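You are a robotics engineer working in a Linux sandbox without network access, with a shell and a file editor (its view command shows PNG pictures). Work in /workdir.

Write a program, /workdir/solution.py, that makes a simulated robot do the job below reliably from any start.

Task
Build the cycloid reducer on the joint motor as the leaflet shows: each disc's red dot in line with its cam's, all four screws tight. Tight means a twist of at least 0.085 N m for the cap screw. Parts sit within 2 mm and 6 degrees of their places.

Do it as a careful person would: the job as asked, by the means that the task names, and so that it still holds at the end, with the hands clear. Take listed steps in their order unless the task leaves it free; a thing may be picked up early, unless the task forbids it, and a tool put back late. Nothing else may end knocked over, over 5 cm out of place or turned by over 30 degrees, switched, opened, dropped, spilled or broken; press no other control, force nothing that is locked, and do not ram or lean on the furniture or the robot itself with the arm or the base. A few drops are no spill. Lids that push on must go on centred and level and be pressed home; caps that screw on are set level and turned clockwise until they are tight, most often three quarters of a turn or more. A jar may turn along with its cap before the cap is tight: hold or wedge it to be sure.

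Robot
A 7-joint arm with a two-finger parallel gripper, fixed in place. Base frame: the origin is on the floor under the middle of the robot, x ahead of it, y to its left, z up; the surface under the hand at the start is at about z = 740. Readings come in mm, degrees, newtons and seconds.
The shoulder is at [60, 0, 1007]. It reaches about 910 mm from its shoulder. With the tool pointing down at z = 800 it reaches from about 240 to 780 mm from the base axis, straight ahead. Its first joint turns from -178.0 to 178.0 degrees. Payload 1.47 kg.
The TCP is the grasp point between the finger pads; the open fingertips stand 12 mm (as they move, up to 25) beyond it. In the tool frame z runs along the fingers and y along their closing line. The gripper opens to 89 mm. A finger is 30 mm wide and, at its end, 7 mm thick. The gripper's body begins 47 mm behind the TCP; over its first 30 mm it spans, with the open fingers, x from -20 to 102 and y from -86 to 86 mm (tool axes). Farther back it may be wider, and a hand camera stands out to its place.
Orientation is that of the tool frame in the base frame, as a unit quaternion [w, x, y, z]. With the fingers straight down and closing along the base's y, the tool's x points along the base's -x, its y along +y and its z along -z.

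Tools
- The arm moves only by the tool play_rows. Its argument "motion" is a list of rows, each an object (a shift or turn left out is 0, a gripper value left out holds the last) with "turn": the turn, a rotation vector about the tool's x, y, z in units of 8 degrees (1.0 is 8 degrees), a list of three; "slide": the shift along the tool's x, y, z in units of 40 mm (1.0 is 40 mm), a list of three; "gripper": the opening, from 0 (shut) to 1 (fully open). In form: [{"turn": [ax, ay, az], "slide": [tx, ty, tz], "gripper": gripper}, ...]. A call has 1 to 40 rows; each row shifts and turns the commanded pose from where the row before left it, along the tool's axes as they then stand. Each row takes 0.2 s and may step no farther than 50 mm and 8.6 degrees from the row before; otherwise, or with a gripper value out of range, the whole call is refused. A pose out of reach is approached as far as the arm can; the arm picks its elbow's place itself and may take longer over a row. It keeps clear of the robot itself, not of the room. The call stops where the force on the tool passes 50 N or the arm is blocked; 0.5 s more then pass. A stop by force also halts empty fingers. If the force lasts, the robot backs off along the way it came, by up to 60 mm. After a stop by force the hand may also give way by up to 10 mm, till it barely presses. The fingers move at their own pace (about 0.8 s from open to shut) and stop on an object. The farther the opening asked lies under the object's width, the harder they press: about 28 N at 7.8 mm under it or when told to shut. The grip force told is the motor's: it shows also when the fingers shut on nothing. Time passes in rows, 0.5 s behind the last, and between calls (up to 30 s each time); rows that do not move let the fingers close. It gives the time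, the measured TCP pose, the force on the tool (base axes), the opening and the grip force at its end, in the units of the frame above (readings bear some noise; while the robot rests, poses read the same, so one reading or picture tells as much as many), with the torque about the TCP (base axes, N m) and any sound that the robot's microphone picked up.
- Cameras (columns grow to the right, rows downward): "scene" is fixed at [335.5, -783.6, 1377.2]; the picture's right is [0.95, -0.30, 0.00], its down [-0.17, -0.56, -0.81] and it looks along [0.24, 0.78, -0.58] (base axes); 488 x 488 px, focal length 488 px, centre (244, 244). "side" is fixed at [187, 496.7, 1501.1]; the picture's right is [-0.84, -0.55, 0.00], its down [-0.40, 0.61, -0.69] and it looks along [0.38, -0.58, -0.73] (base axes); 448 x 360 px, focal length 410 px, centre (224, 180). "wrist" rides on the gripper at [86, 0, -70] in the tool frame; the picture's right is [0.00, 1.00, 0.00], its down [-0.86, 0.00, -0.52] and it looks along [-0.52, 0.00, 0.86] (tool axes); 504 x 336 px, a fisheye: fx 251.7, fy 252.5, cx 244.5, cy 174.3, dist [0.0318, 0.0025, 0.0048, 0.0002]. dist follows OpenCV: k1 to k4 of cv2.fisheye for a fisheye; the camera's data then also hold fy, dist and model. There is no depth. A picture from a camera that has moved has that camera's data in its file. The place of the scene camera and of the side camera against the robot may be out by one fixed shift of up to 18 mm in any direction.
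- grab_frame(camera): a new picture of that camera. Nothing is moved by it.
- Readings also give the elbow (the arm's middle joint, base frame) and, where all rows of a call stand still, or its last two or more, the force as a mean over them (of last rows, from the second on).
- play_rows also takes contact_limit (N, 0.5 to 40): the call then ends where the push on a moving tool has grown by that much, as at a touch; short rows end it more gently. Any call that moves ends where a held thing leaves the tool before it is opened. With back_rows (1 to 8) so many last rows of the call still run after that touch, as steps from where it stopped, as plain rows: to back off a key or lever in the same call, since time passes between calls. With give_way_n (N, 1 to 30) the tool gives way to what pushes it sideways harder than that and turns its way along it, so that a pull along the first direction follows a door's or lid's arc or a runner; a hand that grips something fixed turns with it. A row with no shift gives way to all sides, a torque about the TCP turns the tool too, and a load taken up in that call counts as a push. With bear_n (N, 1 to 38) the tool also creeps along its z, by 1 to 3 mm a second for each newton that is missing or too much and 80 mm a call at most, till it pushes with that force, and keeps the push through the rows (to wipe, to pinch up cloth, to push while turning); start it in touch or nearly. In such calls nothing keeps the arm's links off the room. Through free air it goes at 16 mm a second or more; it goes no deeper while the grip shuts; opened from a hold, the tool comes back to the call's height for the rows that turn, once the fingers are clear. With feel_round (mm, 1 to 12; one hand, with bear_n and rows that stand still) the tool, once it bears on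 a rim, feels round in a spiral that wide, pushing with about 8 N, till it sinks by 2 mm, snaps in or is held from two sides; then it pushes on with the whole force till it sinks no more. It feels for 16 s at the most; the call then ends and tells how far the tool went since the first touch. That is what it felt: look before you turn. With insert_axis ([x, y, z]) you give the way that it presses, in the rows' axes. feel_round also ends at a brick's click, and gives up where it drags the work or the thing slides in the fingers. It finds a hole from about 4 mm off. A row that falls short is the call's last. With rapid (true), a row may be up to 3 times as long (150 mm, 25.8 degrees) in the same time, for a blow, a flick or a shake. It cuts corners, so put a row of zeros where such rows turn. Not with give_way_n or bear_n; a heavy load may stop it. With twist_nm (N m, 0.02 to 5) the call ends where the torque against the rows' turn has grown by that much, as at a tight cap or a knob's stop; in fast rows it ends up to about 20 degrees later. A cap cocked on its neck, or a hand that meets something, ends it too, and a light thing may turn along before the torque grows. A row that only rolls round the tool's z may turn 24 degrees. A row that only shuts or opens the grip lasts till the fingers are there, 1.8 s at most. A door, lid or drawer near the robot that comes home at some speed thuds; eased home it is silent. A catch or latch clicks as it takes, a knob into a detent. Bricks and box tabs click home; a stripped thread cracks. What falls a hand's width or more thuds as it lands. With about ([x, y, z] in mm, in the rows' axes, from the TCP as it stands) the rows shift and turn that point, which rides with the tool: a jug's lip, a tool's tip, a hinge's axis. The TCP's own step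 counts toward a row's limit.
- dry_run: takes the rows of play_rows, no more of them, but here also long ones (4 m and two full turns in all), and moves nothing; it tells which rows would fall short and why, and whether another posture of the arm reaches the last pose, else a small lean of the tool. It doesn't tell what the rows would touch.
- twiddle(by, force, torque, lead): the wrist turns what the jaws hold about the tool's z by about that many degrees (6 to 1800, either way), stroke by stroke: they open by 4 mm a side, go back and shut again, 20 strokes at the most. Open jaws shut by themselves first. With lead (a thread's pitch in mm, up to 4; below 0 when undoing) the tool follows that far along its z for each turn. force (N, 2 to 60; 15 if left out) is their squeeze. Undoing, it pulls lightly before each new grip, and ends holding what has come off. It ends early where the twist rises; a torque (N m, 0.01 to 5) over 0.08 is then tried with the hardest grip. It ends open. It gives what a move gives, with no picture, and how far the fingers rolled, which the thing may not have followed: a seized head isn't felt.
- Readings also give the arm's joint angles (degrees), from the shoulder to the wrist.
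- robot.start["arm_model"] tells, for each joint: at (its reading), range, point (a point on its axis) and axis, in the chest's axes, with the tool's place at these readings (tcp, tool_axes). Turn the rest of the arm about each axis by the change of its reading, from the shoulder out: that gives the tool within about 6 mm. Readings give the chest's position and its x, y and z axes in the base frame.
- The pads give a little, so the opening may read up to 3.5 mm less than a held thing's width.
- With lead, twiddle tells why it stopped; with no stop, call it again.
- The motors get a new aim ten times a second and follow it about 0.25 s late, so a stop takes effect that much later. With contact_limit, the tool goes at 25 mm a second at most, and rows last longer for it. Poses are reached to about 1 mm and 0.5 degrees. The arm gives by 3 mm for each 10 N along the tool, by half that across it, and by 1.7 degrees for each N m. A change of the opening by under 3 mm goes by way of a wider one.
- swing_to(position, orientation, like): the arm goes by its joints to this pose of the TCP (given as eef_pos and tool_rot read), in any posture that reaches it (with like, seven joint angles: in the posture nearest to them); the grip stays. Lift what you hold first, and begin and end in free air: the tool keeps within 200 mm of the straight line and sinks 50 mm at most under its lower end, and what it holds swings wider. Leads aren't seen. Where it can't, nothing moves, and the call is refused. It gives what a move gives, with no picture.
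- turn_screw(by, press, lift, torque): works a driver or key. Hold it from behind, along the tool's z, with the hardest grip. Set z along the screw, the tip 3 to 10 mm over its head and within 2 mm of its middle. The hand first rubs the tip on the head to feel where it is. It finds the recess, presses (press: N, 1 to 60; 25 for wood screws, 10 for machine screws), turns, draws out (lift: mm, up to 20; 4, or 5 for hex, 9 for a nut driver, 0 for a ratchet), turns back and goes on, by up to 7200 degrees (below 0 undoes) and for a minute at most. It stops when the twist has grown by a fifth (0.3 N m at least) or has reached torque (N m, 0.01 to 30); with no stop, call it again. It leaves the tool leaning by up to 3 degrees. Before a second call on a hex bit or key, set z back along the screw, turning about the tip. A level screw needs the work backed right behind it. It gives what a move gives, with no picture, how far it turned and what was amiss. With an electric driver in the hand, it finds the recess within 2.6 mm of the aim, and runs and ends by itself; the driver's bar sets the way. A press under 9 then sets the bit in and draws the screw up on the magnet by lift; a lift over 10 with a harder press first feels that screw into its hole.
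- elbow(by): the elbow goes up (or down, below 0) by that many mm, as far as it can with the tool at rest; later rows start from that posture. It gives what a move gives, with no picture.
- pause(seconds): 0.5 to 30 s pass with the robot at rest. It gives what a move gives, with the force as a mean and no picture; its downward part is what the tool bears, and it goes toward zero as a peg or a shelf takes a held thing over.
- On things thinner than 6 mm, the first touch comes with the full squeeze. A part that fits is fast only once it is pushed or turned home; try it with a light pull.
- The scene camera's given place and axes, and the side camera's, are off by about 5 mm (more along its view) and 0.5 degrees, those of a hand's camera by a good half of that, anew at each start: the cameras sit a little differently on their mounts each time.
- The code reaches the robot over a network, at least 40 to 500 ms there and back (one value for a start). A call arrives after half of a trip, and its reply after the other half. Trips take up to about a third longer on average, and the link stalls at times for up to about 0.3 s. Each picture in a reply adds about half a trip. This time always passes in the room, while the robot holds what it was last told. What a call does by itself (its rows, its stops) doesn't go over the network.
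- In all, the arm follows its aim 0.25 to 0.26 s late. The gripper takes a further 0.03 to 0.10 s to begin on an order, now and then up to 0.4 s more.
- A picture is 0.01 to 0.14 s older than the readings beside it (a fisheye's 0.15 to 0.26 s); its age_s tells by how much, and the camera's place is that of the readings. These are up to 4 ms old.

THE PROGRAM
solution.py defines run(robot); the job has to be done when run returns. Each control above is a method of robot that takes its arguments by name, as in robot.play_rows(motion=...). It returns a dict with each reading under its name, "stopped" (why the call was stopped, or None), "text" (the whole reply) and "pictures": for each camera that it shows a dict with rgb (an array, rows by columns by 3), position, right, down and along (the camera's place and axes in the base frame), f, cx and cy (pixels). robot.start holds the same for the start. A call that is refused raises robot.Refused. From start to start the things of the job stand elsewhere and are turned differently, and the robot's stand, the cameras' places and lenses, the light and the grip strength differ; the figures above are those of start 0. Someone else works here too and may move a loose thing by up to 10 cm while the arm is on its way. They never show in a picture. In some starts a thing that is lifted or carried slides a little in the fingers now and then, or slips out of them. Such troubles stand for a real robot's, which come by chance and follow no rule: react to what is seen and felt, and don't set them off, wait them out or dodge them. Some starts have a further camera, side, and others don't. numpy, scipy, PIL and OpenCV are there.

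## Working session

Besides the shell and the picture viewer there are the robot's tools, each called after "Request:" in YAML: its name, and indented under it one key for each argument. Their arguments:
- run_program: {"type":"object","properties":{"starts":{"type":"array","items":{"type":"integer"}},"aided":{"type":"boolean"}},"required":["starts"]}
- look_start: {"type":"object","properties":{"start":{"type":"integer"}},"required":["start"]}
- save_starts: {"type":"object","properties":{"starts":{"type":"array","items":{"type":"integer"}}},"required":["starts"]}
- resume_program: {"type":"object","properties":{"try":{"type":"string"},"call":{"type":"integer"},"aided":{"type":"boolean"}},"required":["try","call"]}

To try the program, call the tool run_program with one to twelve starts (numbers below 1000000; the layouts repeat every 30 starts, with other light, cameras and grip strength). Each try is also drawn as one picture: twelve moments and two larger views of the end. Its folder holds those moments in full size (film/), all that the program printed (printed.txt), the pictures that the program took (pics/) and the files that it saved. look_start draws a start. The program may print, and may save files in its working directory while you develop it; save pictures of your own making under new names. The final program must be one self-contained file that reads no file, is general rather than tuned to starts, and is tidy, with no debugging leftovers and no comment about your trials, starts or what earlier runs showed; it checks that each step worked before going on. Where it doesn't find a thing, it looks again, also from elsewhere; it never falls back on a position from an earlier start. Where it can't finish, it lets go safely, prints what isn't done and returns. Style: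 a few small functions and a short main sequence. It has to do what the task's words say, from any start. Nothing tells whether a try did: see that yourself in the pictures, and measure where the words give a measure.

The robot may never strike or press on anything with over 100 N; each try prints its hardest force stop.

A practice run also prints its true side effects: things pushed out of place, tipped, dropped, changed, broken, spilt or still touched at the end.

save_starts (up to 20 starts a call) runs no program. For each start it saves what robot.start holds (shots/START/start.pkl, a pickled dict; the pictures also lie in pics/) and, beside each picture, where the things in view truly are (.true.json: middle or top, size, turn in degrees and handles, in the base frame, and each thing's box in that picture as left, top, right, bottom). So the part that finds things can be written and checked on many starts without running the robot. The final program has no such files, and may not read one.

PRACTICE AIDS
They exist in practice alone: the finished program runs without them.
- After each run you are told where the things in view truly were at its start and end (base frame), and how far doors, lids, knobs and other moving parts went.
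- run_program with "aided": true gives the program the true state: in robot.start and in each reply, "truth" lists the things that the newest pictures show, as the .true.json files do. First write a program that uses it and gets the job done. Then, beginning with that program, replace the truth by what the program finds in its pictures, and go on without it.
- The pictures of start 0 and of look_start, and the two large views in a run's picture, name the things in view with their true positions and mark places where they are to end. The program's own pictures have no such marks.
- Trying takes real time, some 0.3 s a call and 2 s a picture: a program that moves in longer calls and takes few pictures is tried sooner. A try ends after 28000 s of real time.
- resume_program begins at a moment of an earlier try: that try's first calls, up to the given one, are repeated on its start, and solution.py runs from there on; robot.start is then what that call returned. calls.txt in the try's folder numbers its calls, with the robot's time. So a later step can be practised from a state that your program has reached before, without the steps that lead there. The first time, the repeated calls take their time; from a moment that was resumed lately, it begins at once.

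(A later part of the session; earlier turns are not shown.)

View /workdir/v/a.png

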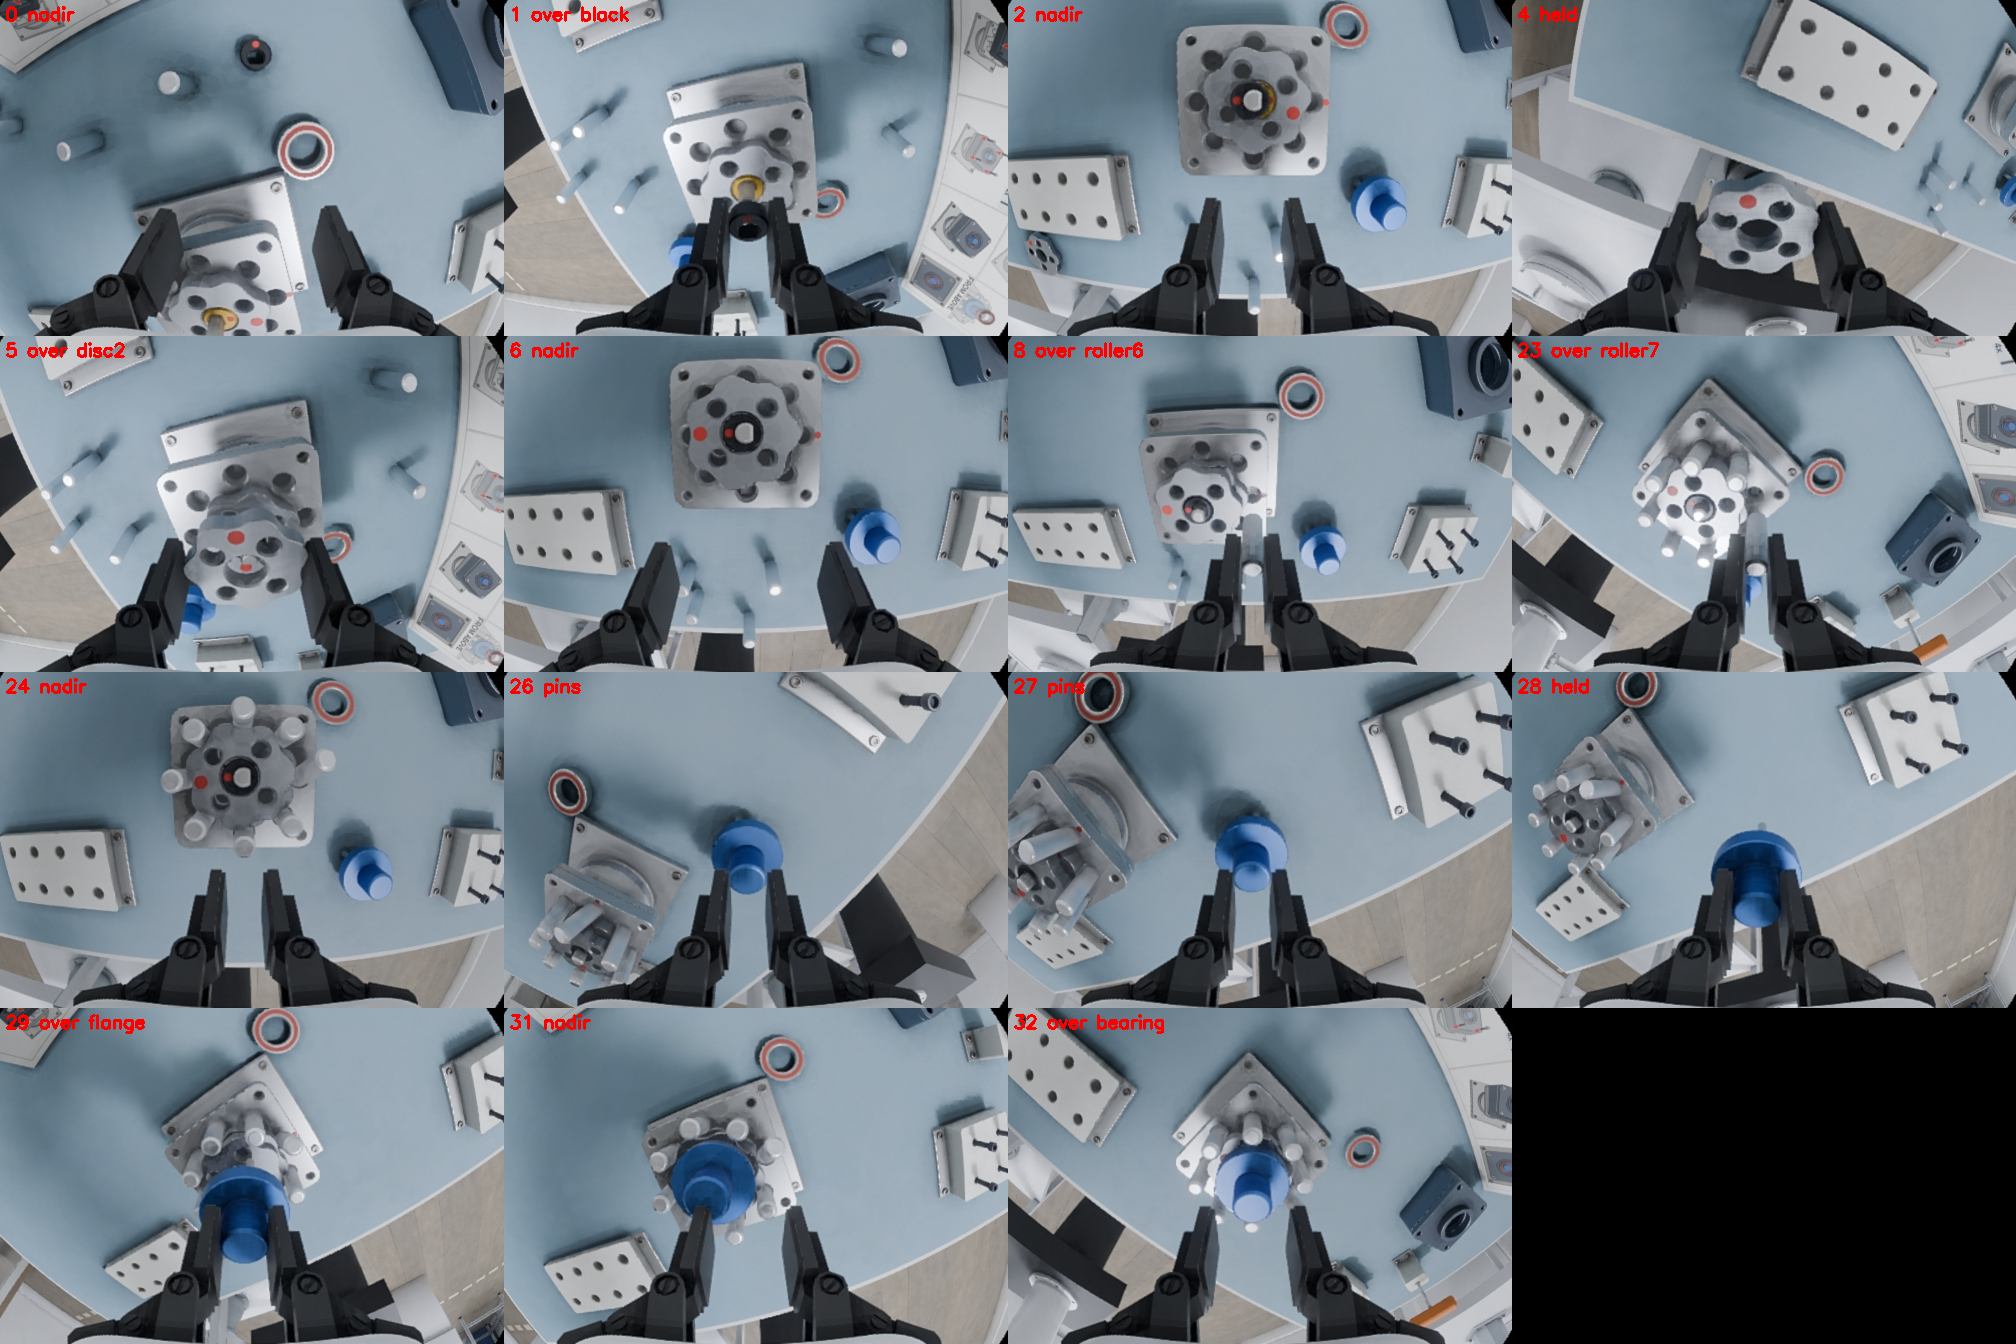

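```bash
cd /workdir; ls; echo; cat lib1.py; echo ------; cat vis0.py; echo ------; cat lib2.py; nproc; free -g
```

```text
lib0.py
lib1.py
lib2.py
mont.py
pics
rect.py
runs
shots
solution.py
start0
up.py
v
vis0.py

import numpy as np, cv2, pickle, time
from scipy.spatial.transform import Rotation as Rot
SHOULDER=np.array([60.,0,1007])
def pose(r):
    q=r['tool_rot']; return np.array(r['eef_pos'],float), Rot.from_quat([q[1],q[2],q[3],q[0]]).as_matrix()
def down(h,t=0):
    return Rot.from_euler('z',h,degrees=True).as_matrix()@np.diag([1.,-1,-1])@Rot.from_euler('y',t,degrees=True).as_matrix()
def polar(az,r,z): return np.array([60+r*np.cos(np.radians(az)),r*np.sin(np.radians(az)),z])
def azim(p): return np.degrees(np.arctan2(p[1],p[0]-60))
def wrap(a): return (a+180)%360-180
def angles(p,R):
    h=np.degrees(np.arctan2(R[0,1],-R[1,1])); L=down(h).T@R
    return wrap(h-azim(p)), np.degrees(np.arctan2(L[0,2],L[2,2]))
class A:
    def __init__(s,robot): s.r=robot; s.last=robot.start; s.shots=[]
    def play(s,rows,**k):
        for i in range(0,len(rows),40):
            s.last=s.r.play_rows(motion=rows[i:i+40],**k)
        return s.last
    def move(s,p,h,t=0,grip=None,step=45,say=True,still=0,**k):
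        p=np.array(p,float);p0,R0=pose(s.last); rel0,t0=angles(p0,R0); rel=wrap(h-azim(p))
        h0=azim(p0)+rel0; h1=azim(p)+rel
        n=int(max(1,np.ceil(np.linalg.norm(p-p0)/step),np.ceil(np.hypot(h1-h0,t-t0)/7.8)))
        rows=[];R=R0
        for i in range(1,n+1):
            R1=down(h0+(h1-h0)*i/n,t0+(t-t0)*i/n)
            rows.append(dict(slide=list(R.T@(p-p0)/n/40),turn=list(Rot.from_matrix(R.T@R1).as_rotvec(degrees=True)/8))); R=R1
        if grip is not None: rows[0]['gripper']=grip/89
        r=s.play(rows+[{}]*still,**k); p1,R1=pose(r)
        if say: print('move',np.round(p,1),round(h),t,'err',np.round(p1-p,2),np.round(np.degrees(Rot.from_matrix(R1@R.T).as_rotvec()),2),'t',r['t'],r['stopped'],r['force'],r['joint angles'])
        return r
    def swing(s,p,h,t=0):
        q=Rot.from_matrix(down(h,t)).as_quat()
        s.last=s.r.swing_to(position=list(map(float,p)),orientation=[q[3],q[0],q[1],q[2]],like=[azim(p),0,0,100,0,70,-wrap(h-azim(p))])
        print('swing',s.last['t'],s.last['eef_pos'],s.last['joint angles'],s.last['stopped'])
    def shot(s,cam='wrist',tag=None):
        r=s.r.grab_frame(camera=cam); c=r['pictures'][cam]; c['tcp'],c['R']=pose(s.last); c['tag']=tag; c['truth']=r.get('truth'); c['width']=s.last['grip_width']; s.shots.append(c); return c
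    def save(s): pickle.dump(s.shots,open('shots.pkl','wb'))
------
import numpy as np, cv2
from scipy.spatial.transform import Rotation as Rot
from scipy.optimize import least_squares
from scipy.ndimage import map_coordinates
def unit(a): a=np.radians(a); return np.stack([np.cos(a),np.sin(a)],-1)
def rot2(a): c,s=unit(a); return np.array([[c,-s],[s,c]])
class View:
    def __init__(s,c,mount=np.zeros(6)):
        s.c=c; s.rgb=c['rgb']; s.set(mount)
    def set(s,mount):
        c=s.c; R=np.column_stack([c['right'],c['down'],c['along']])
        s.R=R@Rot.from_rotvec(mount[:3],degrees=True).as_matrix(); s.p=c['position']+R@mount[3:]; return s
    def project(s,P):
        c=s.c; x,y,z=np.moveaxis((np.asarray(P,float)-s.p)@s.R,-1,0)
        r=np.hypot(x,y)+1e-9; th=np.arctan2(r,z); k=c['dist']; t2=th*th
        g=th*(1+t2*(k[0]+t2*(k[1]+t2*(k[2]+t2*k[3]))))/r
        return np.stack([c['f']*x*g+c['cx'],c['fy']*y*g+c['cy']],-1)
    def sample(s,P):
        uv=s.project(P).astype(np.float32)-PIX
        return cv2.remap(s.rgb.astype(np.float32),uv[...,0],uv[...,1],cv2.INTER_CUBIC,borderMode=cv2.BORDER_REPLICATE)
    def plan(s,c,z,half,res):
        g=np.arange(-half,half+res/2,res); x,y=np.meshgrid(c[0]+g,c[1]+g)
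        return s.sample(np.stack([x,y,np.full_like(x,z)],-1))
PIX=np.float32(0)
def edges(v,P,N,reach,step=.1):
    t=np.arange(-reach,reach+step/2,step)
    prof=v.sample(P[:,None]+t[None,:,None]*N[:,None])
    prof=cv2.GaussianBlur(np.sqrt(np.maximum(prof,0)+10),(0,1),.3/step)
    g=np.linalg.norm(np.gradient(prof,axis=1),axis=2)
    i=g[:,1:-1].argmax(1)+1
    return t[i],g[np.arange(len(i)),i]/step
def circle(v,c,z,r,reach=1.5,n=36):
    c=np.array(c[:2],float);N=np.c_[unit(np.arange(n)*360/n),np.zeros(n)]
    for k in range(3):
        d,w=edges(v,np.r_[c,z]+r*N,N,reach if k==0 else 1.)
        s=least_squares(lambda q:(N[:,:2]@q[:2]+q[2]-d),np.zeros(3),loss='cauchy',f_scale=.3)
        c+=s.x[:2]; rr=r+s.x[2]
    return c,rr,np.median(abs(s.fun))
------
LOG=open('log.txt','w')
def log(*a): print(*a,file=LOG,flush=True)
print0=print
def ext(w): return 25-56.7+np.sqrt(56.7**2-((w-17)/2)**2)
def show(tag,r): log(tag,'t',r['t'],r['eef_pos'],'F',r['force'],'M',r['moment'],'w',r['grip_width'],r['gripper_force'],r['stopped'] and r['stopped'][:150], [l for l in r['text'].split('\n') if l.split(':')[0] not in ('t','eef_pos','tool_rot','force','moment','grip_width','gripper_force','joint angles','elbow','chest position','chest axes',"joints allow a turn about the tool's z of") and not l.startswith('stopped')])
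def red(v,c,z,half):
    I=v.plan(c,z,half,.1); r=(I[...,0]-I[...,1:].max(2))/(I.sum(2)+30); r=cv2.GaussianBlur(r,(0,0),3)
    n,lab,st,cen=cv2.connectedComponentsWithStats((r>.6*r.max()).astype(np.uint8)); k=1+st[1:,4].argmax()
    return c+cen[k]*.1-half
def ang(d): return np.degrees(np.arctan2(d[1],d[0]))
class B(A):
    mount=np.zeros(6)
    def go(s,p,h,t=0,**k): return s.move(p,h,t,say=False,**k)
    def fine(s,p,h,t=0,tol=.45,n=4):
        for i in range(n):
            s.go(p,h,t); e=pose(s.last)[0]-p
            if np.hypot(e[0],e[1])<tol: break
        log('  fine',i+1,np.round(e,2),round(wrap(azim(p)+angles(*pose(s.last))[0]-h),2))
    def up(s,z=900,**k):
        p,R=pose(s.last); rel,t=angles(p,R); return s.go([p[0],p[1],z],azim(p)+rel,t,**k)
    def view(s,tag=None): return View(s.shot(tag=tag),s.mount)
    def nadir(s,c,zc,h,t=15):
        R=down(h,t); s.go(np.r_[c[:2],zc]-R@[86,0,-70],h,t,still=1); return s.view('nadir')
    def grip(s,w): return s.play([dict(gripper=w/89)])
    def descend(s,d,lim=5,step=2):
        n=int(np.ceil(d/step)); return s.play([dict(slide=[0,0,d/n/40])]*n,contact_limit=lim)
    def pick(s,c,h,w,ztip,opening=14):
        z=ztip+ext(w); s.go([c[0],c[1],900],h,grip=min(89,w+opening)); s.go([c[0],c[1],z+14],h); s.fine([c[0],c[1],z],h,tol=.7,n=2)
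        r=s.grip(0); show('grip',r); p,R=pose(r); s.up(900); show('lifted',s.last); return p,azim(p)+angles(p,R)[0]
2
               total        used        free      shared  buff/cache   available
Mem:               3           0           3           0           0           3
Swap:              0           0           0
```

```bash
cd /workdir; sed -n '/^def run/,$p' solution.py; cat runs/008_start0/log.txt | tail -80; cat rect.py mont.py up.py
```

```text
def run(robot):
    a=B(robot); a.mount=np.array([.02,.29,.04,-.5,2.33,-2.05])
    a.last=robot.pause(seconds=.5)
    v=a.nadir([743,-131],900,-20)
    c,r,e=circle(v,[743,-131],749.3,9.7,1.5); d=red(v,c,750,10); yaw=ang(d-c); log('black',c,r,e,np.linalg.norm(d-c),yaw)
    a.up(900)
    p,h=a.pick(c,-20,20,742)
    hole=(c-2*unit(yaw)-p[:2])@rot2(h); hole[1]=(-2*unit(yaw-h))[1]; dz=p[2]-740
    h1=h+(90-yaw); seat(a,M-rot2(h1)@hole,h1,dz,834,810,'black'); a.grip(30); a.up(900)
    a.nadir(M,950,0); a.up(900)
    v=a.nadir([438,200],910,20)
    c,r,e=circle(v,[438,200],749.5,10.3,1.5); d=red(v,c,750,30); yaw=ang(d-c); log('disc',c,r,e,np.linalg.norm(d-c),yaw)
    a.up(900)
    p,h=a.pick(c,yaw-90+3*360/14,59.5,742)
    v=a.view('held')
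    dz=p[2]-740; P,R=pose(a.last); c2,r,e=circle(v,P[:2],P[2]-dz+9.5,10.3,2.5); d=red(v,c2,P[2]-dz+10,30); log('held disc',(c2-P[:2])@rot2(h),(c-p[:2])@rot2(h),r,ang(d-c2),yaw)
    hole=(c2-P[:2])@rot2(h); h1=h+(90-yaw)
    seat(a,M+[0,2]-rot2(h1)@hole,h1,dz,825,810,'disc2'); a.grip(72); a.up(900)
    a.nadir(M,950,0); a.up(900)
    rollers=[(724,-2,0),(425,-71,0),(487,-92,-20),(737,-82,0),(484,-15,-80),(454,-20,-60),(766,80,-50),(795,105,None)]
    for k,(x,y,h) in zip((6,2,0,4,1,3,5,7),rollers):
        t=0
        if h is None: h=0;t=15
        v=a.nadir([x,y],930,azim([x,y]),20); c,r,e=circle(v,[x,y],783.5,5.5,1.5); log('roller',c,r,e); a.up(900)
        if t:
            z=775+25; a.go([*c,900],0,t,grip=26); p=np.r_[c,779]-20*down(0,t)[:,2]; a.go(p+[0,0,20],0,t); a.fine(p,0,t); p=pose(a.grip(0))[0]; a.up(900)
            off=c-p[:2]; a.go([700,200,900],0,t);a.go([700,200,p[2]+8],0,t); show('down',a.descend(12,3)); c=pose(a.last)[0][:2]+off; a.grip(26); a.up(900)
            v=a.nadir(c,930,0,20); c,r,e=circle(v,c,783.5,5.5,2.5); log('roller',c,r,e); a.up(900)
        p,h=a.pick(c,h,12,775); dz=p[2]-740; hole=np.array([((c-p[:2])@rot2(h))[0],0])
        h1=(45*k+90+90)%180-90
        seat(a,M+35*unit(45*k)-rot2(h1)@hole,h1,dz,826,786,f'roller{k}'); a.grip(18); a.up(900)
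    a.nadir(M,960,0); a.up(900)
    v=a.nadir([524,-180],930,0); c,r,e=circle(v,[524,-180],794.3,11,1.5); log('flange',c,r,e); a.up(900)
    for h in (-60,-30):
        a.go([*(c+10*unit(h)),840],h,still=1); a.view('pins')
    p,h=a.pick(c,-30,24,780); dz=p[2]-740; hole=np.array([((c-p[:2])@rot2(h))[0],0]); a.view('held')
    h1=h-4
    seat(a,M-rot2(h1)@hole,h1,dz,826,800,'flange'); a.grip(36); a.up(910)
    a.nadir(M,990,0); a.up(910)
    v=a.nadir([673,-148],930,-45); c,r,e=circle(v,[673,-148],750,18.3,1.5); log('bearing',c,r,e); a.up(910)
    p,h=a.pick(c,45,40,742,8); dz=p[2]-740; hole=np.array([((c-p[:2])@rot2(h))[0],0])
    seat(a,M-rot2(h)@hole,h,dz,862,828,'bearing'); a.grip(50); a.up(910)
    a.nadir(M,990,0); a.up(910)
    a.save()
  fine 2 [-0.45  1.43  0.33] 0.09
grip t 216.6 [439.2, 201.9, 763.7] F [0.0, -1.3, 0.7] M [0.03, 0.03, 0.01] w 59.2 28.2 None ['mean force: [-0.21, -0.25, 0.54]', 'stops so far: 1, the hardest at 50 N']
lifted t 217.9 [438.9, 202.0, 898.3] F [0.2, -0.6, -2.0] M [0.01, -0.02, 0.0] w 59.2 27.9 None ['stops so far: 1, the hardest at 50 N']
held disc [-1.51780314 -0.66682448] [-0.55487338 -1.21405622] 10.783513304240728 35.75743444953965 35.16632256749908
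  fine 1 [0.27 0.09 0.7 ] -0.11
disc2 bottom 812.3 t 224.5 [606.4, -67.4, 836.0] F [-0.2, -0.7, 1.7] M [-0.07, -0.01, 0.0] w 59.2 27.8 None ['stops so far: 1, the hardest at 50 N']
  press bottom 812.3 t 226.1 [606.6, -67.4, 836.0] F [-4.3, -0.1, 10.5] M [0.01, 0.14, -0.02] w 59.2 28.0 None ['mean force: [-3.45, -0.02, 9.69]', 'stops so far: 1, the hardest at 50 N']
roller [723.51282383  -1.65249574] 5.893105594853095 0.08810184866546597
  fine 2 [ 0.59 -0.15 -0.74] 0.24
grip t 240.3 [724.1, -1.6, 799.1] F [0.0, 0.1, 0.5] M [0.03, -0.02, 0.03] w 12.0 28.2 None ['mean force: [-0.07, 0.13, 0.08]', 'stops so far: 1, the hardest at 50 N']
lifted t 241.6 [721.7, -2.4, 902.9] F [0.9, 0.4, 0.2] M [0.01, 0.02, 0.0] w 12.0 28.2 None ['stops so far: 1, the hardest at 50 N']
  fine 3 [0.56 0.42 0.5 ] 0.29
roller6 bottom 812.4 t 249.2 [609.9, -105.4, 871.5] F [1.1, 0.8, 0.0] M [0.01, -0.03, 0.01] w 12.0 28.0 stopped in row 10: the force on the tool changed by as much as was asked; the commanded pose now lies on the row's line, as far along as the tool got ['stops so far: 1, the hardest at 50 N']
  feel bottom 800.1 t 255.1 [609.7, -107.4, 859.2] F [-0.4, 0.0, 1.3] M [0.03, 0.0, -0.01] w 12.0 28.2 stopped in row 3: it sank and bears again, or is held from two sides; the commanded pose is now the measured one ['mean force: [-0.11, 0.1, 6.61]', 'the tool went since the first touch: [-0.4, -1.9, -12.0]', 'stops so far: 1, the hardest at 50 N']
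roller [425.33242811 -70.81137348] 5.754667016012522 0.14533298398747713
  fine 2 [-0.03  0.31  1.16] 0.3
grip t 264.8 [425.4, -70.5, 801.2] F [0.4, 0.7, 0.1] M [0.02, 0.01, 0.03] w 11.7 27.2 None ['mean force: [0.17, 0.28, 0.21]', 'stops so far: 1, the hardest at 50 N']
lifted t 266.0 [425.9, -69.3, 899.6] F [-0.6, 0.1, -0.5] M [-0.01, 0.03, -0.02] w 11.7 27.5 None ['stops so far: 1, the hardest at 50 N']
  fine 3 [ 0.38 -1.58 -0.4 ] 0.28
roller2 bottom 822.8 t 272.7 [606.4, -36.7, 884.0] F [0.6, -0.6, 0.7] M [0.0, -0.02, -0.01] w 11.7 27.7 stopped in row 5: the force on the tool changed by as much as was asked; the commanded pose now lies on the row's line, as far along as the tool got ['stops so far: 1, the hardest at 50 N']
  feel bottom 790.9 t 280.2 [608.9, -33.5, 852.1] F [0.5, -0.3, 1.2] M [-0.02, 0.01, -0.02] w 11.7 27.5 stopped in row 3: it sank and bears again, or is held from two sides; the commanded pose is now the measured one ['mean force: [-0.09, -0.13, 5.82]', 'the tool went since the first touch: [1.7, 3.0, -31.8]', 'stops so far: 1, the hardest at 50 N']
roller [487.27029034 -91.90968997] 5.670633885701007 0.20778724748300723
  fine 1 [0.33 0.41 0.76] -0.21
grip t 289.5 [487.5, -91.3, 800.7] F [0.5, -1.0, -0.1] M [-0.03, -0.02, -0.01] w 12.0 27.7 None ['mean force: [0.14, -0.18, 0.01]', 'stops so far: 1, the hardest at 50 N']
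lifted t 290.6 [487.2, -90.9, 903.3] F [0.2, -0.2, -0.7] M [-0.01, 0.02, 0.01] w 12.0 28.0 None ['stops so far: 1, the hardest at 50 N']
  fine 1 [ 0.35 -0.48  1.  ] -0.12
roller0 bottom 792.2 t 299.6 [643.0, -70.4, 852.9] F [-0.6, 0.2, 0.7] M [0.01, -0.02, -0.02] w 12.0 28.1 stopped in row 20: the force on the tool changed by as much as was asked; the commanded pose now lies on the row's line, as far along as the tool got ['stops so far: 1, the hardest at 50 N']
  feel bottom 788.4 t 316.8 [640.6, -69.3, 849.1] F [2.2, -0.4, 7.0] M [0.04, -0.08, 0.01] w 11.4 28.7 None ['mean force: [-1.45, -0.3, 7.42]', 'the tool went since the first touch: [-2.6, 1.3, -3.7]', 'stops so far: 1, the hardest at 50 N']
roller [736.96269139 -82.20977606] 5.78722810516646 0.10477721939813733
  fine 2 [-0.66 -0.49 -0.54] 0.16
grip t 328.7 [737.1, -82.4, 799.3] F [0.7, 0.1, 0.3] M [0.01, 0.01, 0.02] w 12.1 27.5 None ['mean force: [0.17, 0.0, 0.15]', 'stops so far: 1, the hardest at 50 N']
lifted t 330.0 [735.5, -82.0, 900.1] F [1.1, 0.0, 0.0] M [0.0, 0.02, 0.04] w 12.1 27.6 None ['stops so far: 1, the hardest at 50 N']
  fine 3 [ 0.15 -0.64  0.1 ] -0.34
roller4 bottom 811.0 t 339.1 [571.7, -70.6, 870.3] F [-1.4, -0.3, 0.8] M [0.02, 0.05, 0.0] w 12.1 28.0 stopped in row 11: the force on the tool changed by as much as was asked; the commanded pose now lies on the row's line, as far along as the tool got ['stops so far: 1, the hardest at 50 N']
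  feel bottom 791.8 t 344.0 [571.5, -72.1, 851.1] F [-1.6, 0.2, 0.4] M [-0.01, 0.03, 0.01] w 12.1 28.0 stopped in row 3: it sank and bears again, or is held from two sides; the commanded pose is now the measured one ['mean force: [-2.82, 0.41, 5.56]', 'the tool went since the first touch: [-0.5, -0.9, -7.9]', 'stops so far: 1, the hardest at 50 N']
roller [484.32243881 -14.98496514] 5.932913655384158 0.03865370415479691
  fine 2 [ 0.38 -0.12  0.16] 0.15
grip t 356.7 [484.7, -15.7, 799.9] F [0.0, -1.6, 2.9] M [-0.05, 0.02, 0.01] w 12.0 28.3 None ['mean force: [-0.34, -0.63, 1.31]', 'stops so far: 1, the hardest at 50 N']
lifted t 357.9 [484.9, -17.8, 900.2] F [-0.2, -0.1, -0.7] M [-0.01, 0.04, -0.02] w 12.0 27.6 None ['stops so far: 1, the hardest at 50 N']
  fine 3 [-0.84  0.12  0.2 ] -0.03
roller1 bottom 792.4 t 367.8 [631.7, -47.0, 852.3] F [1.9, 1.5, 0.0] M [0.12, -0.1, 0.01] w 12.0 28.5 stopped in row 20: the force on the tool changed by as much as was asked; the commanded pose now lies on the row's line, as far along as the tool got ['stops so far: 1, the hardest at 50 N']
  feel bottom 788.8 t 385.0 [635.6, -46.0, 848.7] F [-6.0, -3.2, 11.2] M [-0.13, 0.32, 0.0] w 12.0 28.2 None ['mean force: [-0.43, 0.12, 7.54]', 'the tool went since the first touch: [3.6, 1.0, -3.3]', 'stops so far: 1, the hardest at 50 N']
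roller [454.55915043 -19.79546965] 5.872283556520005 0.09226111615066102
  fine 2 [-0.26  0.3   0.76] -0.14
grip t 397.8 [454.3, -19.5, 800.7] F [0.6, 0.7, -0.3] M [-0.02, 0.02, 0.02] w 12.1 27.5 None ['mean force: [-0.1, 0.1, 0.04]', 'stops so far: 1, the hardest at 50 N']
lifted t 399.7 [454.5, -19.5, 900.5] F [0.4, -0.2, 0.1] M [-0.02, 0.01, 0.0] w 12.1 27.6 None ['stops so far: 1, the hardest at 50 N']
  fine 3 [ 0.27 -0.36 -0.3 ] 0.06
roller3 bottom 822.7 t 408.2 [582.6, -46.3, 883.4] F [-0.3, -0.8, 0.1] M [0.01, 0.06, -0.03] w 12.1 27.9 stopped in row 5: the force on the tool changed by as much as was asked; the commanded pose now lies on the row's line, as far along as the tool got ['stops so far: 1, the hardest at 50 N']
  feel bottom 789.4 t 420.6 [581.0, -45.2, 850.1] F [0.2, -0.2, 0.7] M [0.01, 0.03, -0.01] w 11.6 28.2 stopped in row 3: it sank and bears again, or is held from two sides; the commanded pose is now the measured one ['mean force: [-0.29, -0.11, 6.51]', 'the tool went since the first touch: [-1.2, 1.3, -33.1]', 'stops so far: 1, the hardest at 50 N']
roller [765.78670429  79.80115079] 5.944849609216926 0.04908900857397602
  fine 1 [-0.09  0.4   1.56] 0.06
grip t 431.5 [765.6, 80.1, 801.3] F [0.0, -0.9, 0.3] M [-0.01, 0.01, 0.03] w 12.1 27.9 None ['mean force: [0.13, -0.32, 0.1]', 'stops so far: 1, the hardest at 50 N']
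lifted t 432.7 [763.3, 84.3, 903.8] F [-0.5, 0.3, -0.3] M [0.01, -0.07, 0.02] w 12.1 27.7 None ['stops so far: 1, the hardest at 50 N']
  fine 1 [0.05 0.52 0.2 ] -0.34
roller5 bottom 812.0 t 438.9 [581.7, -94.9, 873.3] F [-0.9, -0.7, 0.7] M [-0.01, 0.04, 0.0] w 12.1 27.6 stopped in row 9: the force on the tool changed by as much as was asked; the commanded pose now lies on the row's line, as far along as the tool got ['stops so far: 1, the hardest at 50 N']
  feel bottom 788.8 t 456.1 [581.8, -96.2, 850.1] F [0.5, -0.4, -0.1] M [0.03, -0.02, 0.0] w 11.9 28.5 stopped in row 3: it sank and bears again, or is held from two sides; the commanded pose is now the measured one ['mean force: [-0.45, -0.96, 6.93]', 'the tool went since the first touch: [-0.2, 0.1, -11.8]', 'stops so far: 1, the hardest at 50 N']
roller [794.60486386 104.07617837] 5.932779978747212 0.02775132548391626
  fine 3 [ 0.07  0.22 -1.02] -0.0
down t 476.6 [701.3, 201.1, 797.3] F [0.2, -1.3, 0.3] M [0.04, 0.01, 0.0] w 12.2 27.9 stopped in row 6: the force on the tool changed by as much as was asked; the commanded pose now lies on the row's line, as far along as the tool got ['stops so far: 1, the hardest at 50 N']
roller [705.95313285 201.83981817] 5.903116626101086 0.009481075012880702
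  fine 2 [ 0.05 -0.04 -1.64] 0.0
grip t 486.9 [706.0, 201.8, 798.3] F [0.8, -0.7, -0.3] M [0.0, 0.0, -0.01] w 11.7 28.2 None ['mean force: [0.38, 0.01, 0.06]', 'stops so far: 1, the hardest at 50 N']
lifted t 488.8 [706.4, 199.2, 898.9] F [0.0, -0.6, -0.6] M [0.0, -0.01, -0.06] w 11.7 28.2 None ['stops so far: 1, the hardest at 50 N']
  fine 3 [ 0.97 -0.06  0.5 ] -0.34
roller7 bottom 792.0 t 500.3 [632.7, -94.8, 850.3] F [-0.2, -0.8, 1.2] M [-0.01, 0.07, 0.01] w 11.7 27.4 stopped in row 20: the force on the tool changed by as much as was asked; the commanded pose now lies on the row's line, as far along as the tool got ['stops so far: 1, the hardest at 50 N']
  feel bottom 789.8 t 517.4 [630.6, -97.2, 848.1] F [3.5, 3.6, 6.2] M [0.13, 0.06, 0.01] w 11.7 28.1 None ['mean force: [-1.49, 1.39, 7.4]', 'the tool went since the first touch: [-2.4, -2.3, -2.3]', 'stops so far: 1, the hardest at 50 N']
flange [ 523.84528047 -180.24592894] 11.446091401649047 0.16955053413798624
  fine 2 [0.95 0.45 0.01] -0.11
grip t 534.5 [524.6, -179.8, 804.9] F [0.5, -1.1, 1.0] M [-0.01, 0.0, 0.02] w 23.7 27.5 None ['mean force: [0.0, -0.01, 0.08]', 'stops so far: 1, the hardest at 50 N']
lifted t 535.6 [523.0, -180.0, 899.8] F [1.3, -0.6, -1.5] M [0.04, -0.03, 0.01] w 23.7 28.0 None ['stops so far: 1, the hardest at 50 N']
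  fine 3 [ 0.39  0.26 -0.3 ] 0.02
flange bottom 810.6 t 543.3 [608.0, -70.0, 875.5] F [0.2, -0.1, 0.0] M [-0.01, -0.01, 0.0] w 23.7 28.0 stopped in row 11: the force on the tool changed by as much as was asked; the commanded pose now lies on the row's line, as far along as the tool got ['stops so far: 1, the hardest at 50 N']
  feel bottom 803.9 t 547.8 [607.1, -69.8, 868.8] F [-1.0, -0.1, -0.3] M [0.01, 0.03, -0.02] w 23.7 27.3 stopped in row 3: it sank and bears again, or is held from two sides; the commanded pose is now the measured one ['mean force: [-2.17, -0.8, 6.44]', 'the tool went since the first touch: [-1.0, 0.1, -6.6]', 'stops so far: 1, the hardest at 50 N']
bearing [ 673.62857853 -147.14975868] 17.94258758784134 0.056526861496353054
  fine 2 [ 2.97 -3.55 11.08] 0.43
grip t 560.6 [676.3, -145.4, 774.4] F [-1.2, 0.4, 6.0] M [-0.08, -0.04, 0.05] w 0.1 0.2 stopped in row 1: the force on the tool passed its limit at 50 N (the readings are from after the stop); the commanded pose is now the measured one ['mean force: [-0.37, -8.94, 26.75]', 'stops so far: 3, the hardest at 50 N']
lifted t 562.0 [675.1, -147.7, 900.1] F [-0.3, -0.1, -0.3] M [-0.01, -0.02, 0.0] w 35.7 0.1 None ['stops so far: 3, the hardest at 50 N']
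  fine 2 [-0.53  0.09 -1.4 ] -0.16
bearing bottom 826.1 t 569.9 [609.4, -65.0, 860.5] F [0.5, 0.4, -0.2] M [0.02, 0.01, 0.0] w 35.7 0.1 None ['stops so far: 3, the hardest at 50 N']
  press bottom 824.9 t 571.9 [611.1, -65.5, 859.3] F [-3.0, 0.8, 12.8] M [0.03, 0.22, 0.0] w 35.7 1.2 None ['mean force: [-2.96, 0.07, 10.45]', 'stops so far: 3, the hardest at 50 N']
import numpy as np, cv2, json
def project(c,P):
    d=np.asarray(P,float)-np.array(c['position'])
    x=d@np.array(c['right']);y=d@np.array(c['down']);z=d@np.array(c['along'])
    if c.get('model')=='fisheye':
        r=np.hypot(x,y)+1e-9;th=np.arctan2(r,z);k=c['dist'];t2=th*th
        s=th*(1+t2*(k[0]+t2*(k[1]+t2*(k[2]+t2*k[3]))))/r
        return np.stack([c['f']*x*s+c['cx'],c['fy']*y*s+c['cy']],-1)
    return np.stack([c['f']*x/z+c['cx'],c['f']*y/z+c['cy']],-1)
def load(p):
    c=json.load(open(p+'.json'));c['rgb']=cv2.imread(p+'.png')[:,:,::-1].copy();return c
def plane(c,o,u,v,w,h,res):
    a,b=np.meshgrid(np.arange(-w/2,w/2,res),np.arange(-h/2,h/2,res))
    P=np.array(o)+a[...,None]*np.array(u)+b[...,None]*np.array(v)
    uv=project(c,P).astype(np.float32)
    return cv2.remap(c['rgb'],uv[...,0],uv[...,1],cv2.INTER_CUBIC)
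import cv2, numpy as np, pickle
def mont(ims, cols, size):
    ims=[cv2.resize(i,size,interpolation=cv2.INTER_AREA) for i in ims]
    while len(ims)%cols: ims.append(np.zeros_like(ims[0]))
    return np.vstack([np.hstack(ims[i:i+cols]) for i in range(0,len(ims),cols)])
if __name__=='__main__':
    for c,sz in (('scene',(400,400)),('wrist',(504,336))):
        for part in (0,1):
            ims=[]
            for s in range(part*15,part*15+15):
                im=cv2.imread(f'shots/{s}/pics/000_{c}.png'); cv2.putText(im,str(s),(5,25),0,0.9,(0,0,255),2); ims.append(im)
            cv2.imwrite(f'v/m_{c}{part}.png',mont(ims,4,sz))
import sys, cv2
# up.py in out scale [x0 y0 x1 y1]
im=cv2.imread(sys.argv[1]); s=float(sys.argv[3])
if len(sys.argv)>4:
    x0,y0,x1,y1=map(int,sys.argv[4:8]); im=im[y0:y1,x0:x1]
cv2.imwrite(sys.argv[2],cv2.resize(im,None,fx=s,fy=s,interpolation=cv2.INTER_CUBIC))
```

View /workdir/start0/pics/000_scene.png

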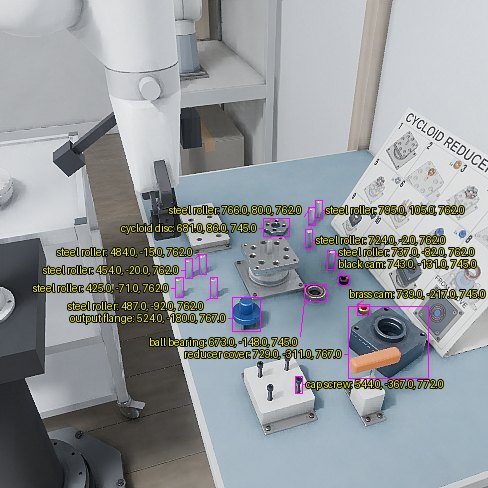

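```bash
cd /workdir; ls v | head -80; ls runs; cat shots/0/pics/000_scene.true.json | head -60
```

```text
a.png
b.png
c.png
m_scene0.png
m_scene1.png
m_wrist0.png
m_wrist1.png
003_start0
004_start16
005_start0
006_start30
006_start31
006_start32
006_start33
006_start34
006_start35
006_start36
006_start37
006_start38
006_start39
006_start40
006_start41
007_start0
008_start0
{"time_s": 0.0, "things": [{"name": "brass cam", "centre": [739.0, -217.0, 745.0], "size": [20.0, 20.0, 10.0], "yaw": 78.0, "tilt": 0, "foot_top_z": [740.0, 750.0], "box": [357, 304, 369, 315]}, {"name": "cycloid disc", "centre": [438.0, 200.0, 745.0], "size": [59.0, 60.0, 10.0], "yaw": 35.0, "tilt": 0, "foot_top_z": [740.0, 750.0]}, {"name": "black cam", "centre": [743.0, -131.0, 745.0], "size": [20.0, 20.0, 10.0], "yaw": 166.0, "tilt": 0, "foot_top_z": [740.0, 750.0], "box": [338, 275, 349, 285]}, {"name": "cycloid disc", "centre": [681.0, 86.0, 745.0], "size": [59.0, 60.0, 10.0], "yaw": 107.0, "tilt": 0, "foot_top_z": [740.0, 750.0], "box": [263, 218, 289, 236]}, {"name": "steel roller", "centre": [795.0, 105.0, 762.0], "size": [12.0, 12.0, 44.0], "yaw": 17.0, "tilt": 0, "foot_top_z": [740.0, 784.0], "box": [315, 200, 322, 218]}, {"name": "steel roller", "centre": [724.0, -2.0, 762.0], "size": [12.0, 12.0, 44.0], "yaw": 153.0, "tilt": 0, "foot_top_z": [740.0, 784.0], "box": [305, 229, 312, 248]}, {"name": "steel roller", "centre": [425.0, -71.0, 762.0], "size": [12.0, 12.0, 44.0], "yaw": -124.0, "tilt": 0, "foot_top_z": [740.0, 784.0], "box": [175, 277, 183, 297]}, {"name": "steel roller", "centre": [487.0, -92.0, 762.0], "size": [12.0, 12.0, 44.0], "yaw": 12.0, "tilt": 0, "foot_top_z": [740.0, 784.0], "box": [210, 277, 217, 298]}, {"name": "steel roller", "centre": [484.0, -15.0, 762.0], "size":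 [12.0, 12.0, 44.0], "yaw": 51.0, "tilt": 0, "foot_top_z": [740.0, 784.0], "box": [199, 254, 206, 274]}, {"name": "steel roller", "centre": [454.0, -20.0, 762.0], "size": [12.0, 12.0, 44.0], "yaw": 82.0, "tilt": 0, "foot_top_z": [740.0, 784.0], "box": [185, 258, 192, 278]}, {"name": "steel roller", "centre": [737.0, -82.0, 762.0], "size": [12.0, 12.0, 44.0], "yaw": -130.0, "tilt": 0, "foot_top_z": [740.0, 784.0], "box": [327, 250, 335, 269]}, {"name": "steel roller", "centre": [766.0, 80.0, 762.0], "size": [12.0, 12.0, 44.0], "yaw": -178.0, "tilt": 0, "foot_top_z": [740.0, 784.0], "box": [308, 207, 315, 225]}, {"name": "output flange", "centre": [524.0, -180.0, 767.0], "size": [50.0, 50.0, 55.0], "yaw": -176.0, "tilt": 0, "foot_top_z": [740.0, 795.0], "box": [232, 297, 260, 331]}, {"name": "ball bearing", "centre": [673.0, -148.0, 745.0], "size": [40.0, 40.0, 10.0], "yaw": -3.0, "tilt": 0, "foot_top_z": [740.0, 750.0], "box": [304, 284, 326, 301]}, {"name": "reducer cover", "centre": [729.0, -311.0, 767.0], "size": [92.0, 92.0, 54.0], "yaw": -161.0, "tilt": 0, "foot_top_z": [740.0, 794.0], "box": [348, 306, 428, 378]}, {"name": "cap screw", "centre": [544.0, -367.0, 772.0], "size": [10.0, 10.0, 56.0], "yaw": -90.0, "tilt": 0, "foot_top_z": [744.0, 800.0], "box": [295, 376, 302, 393]}]}
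```

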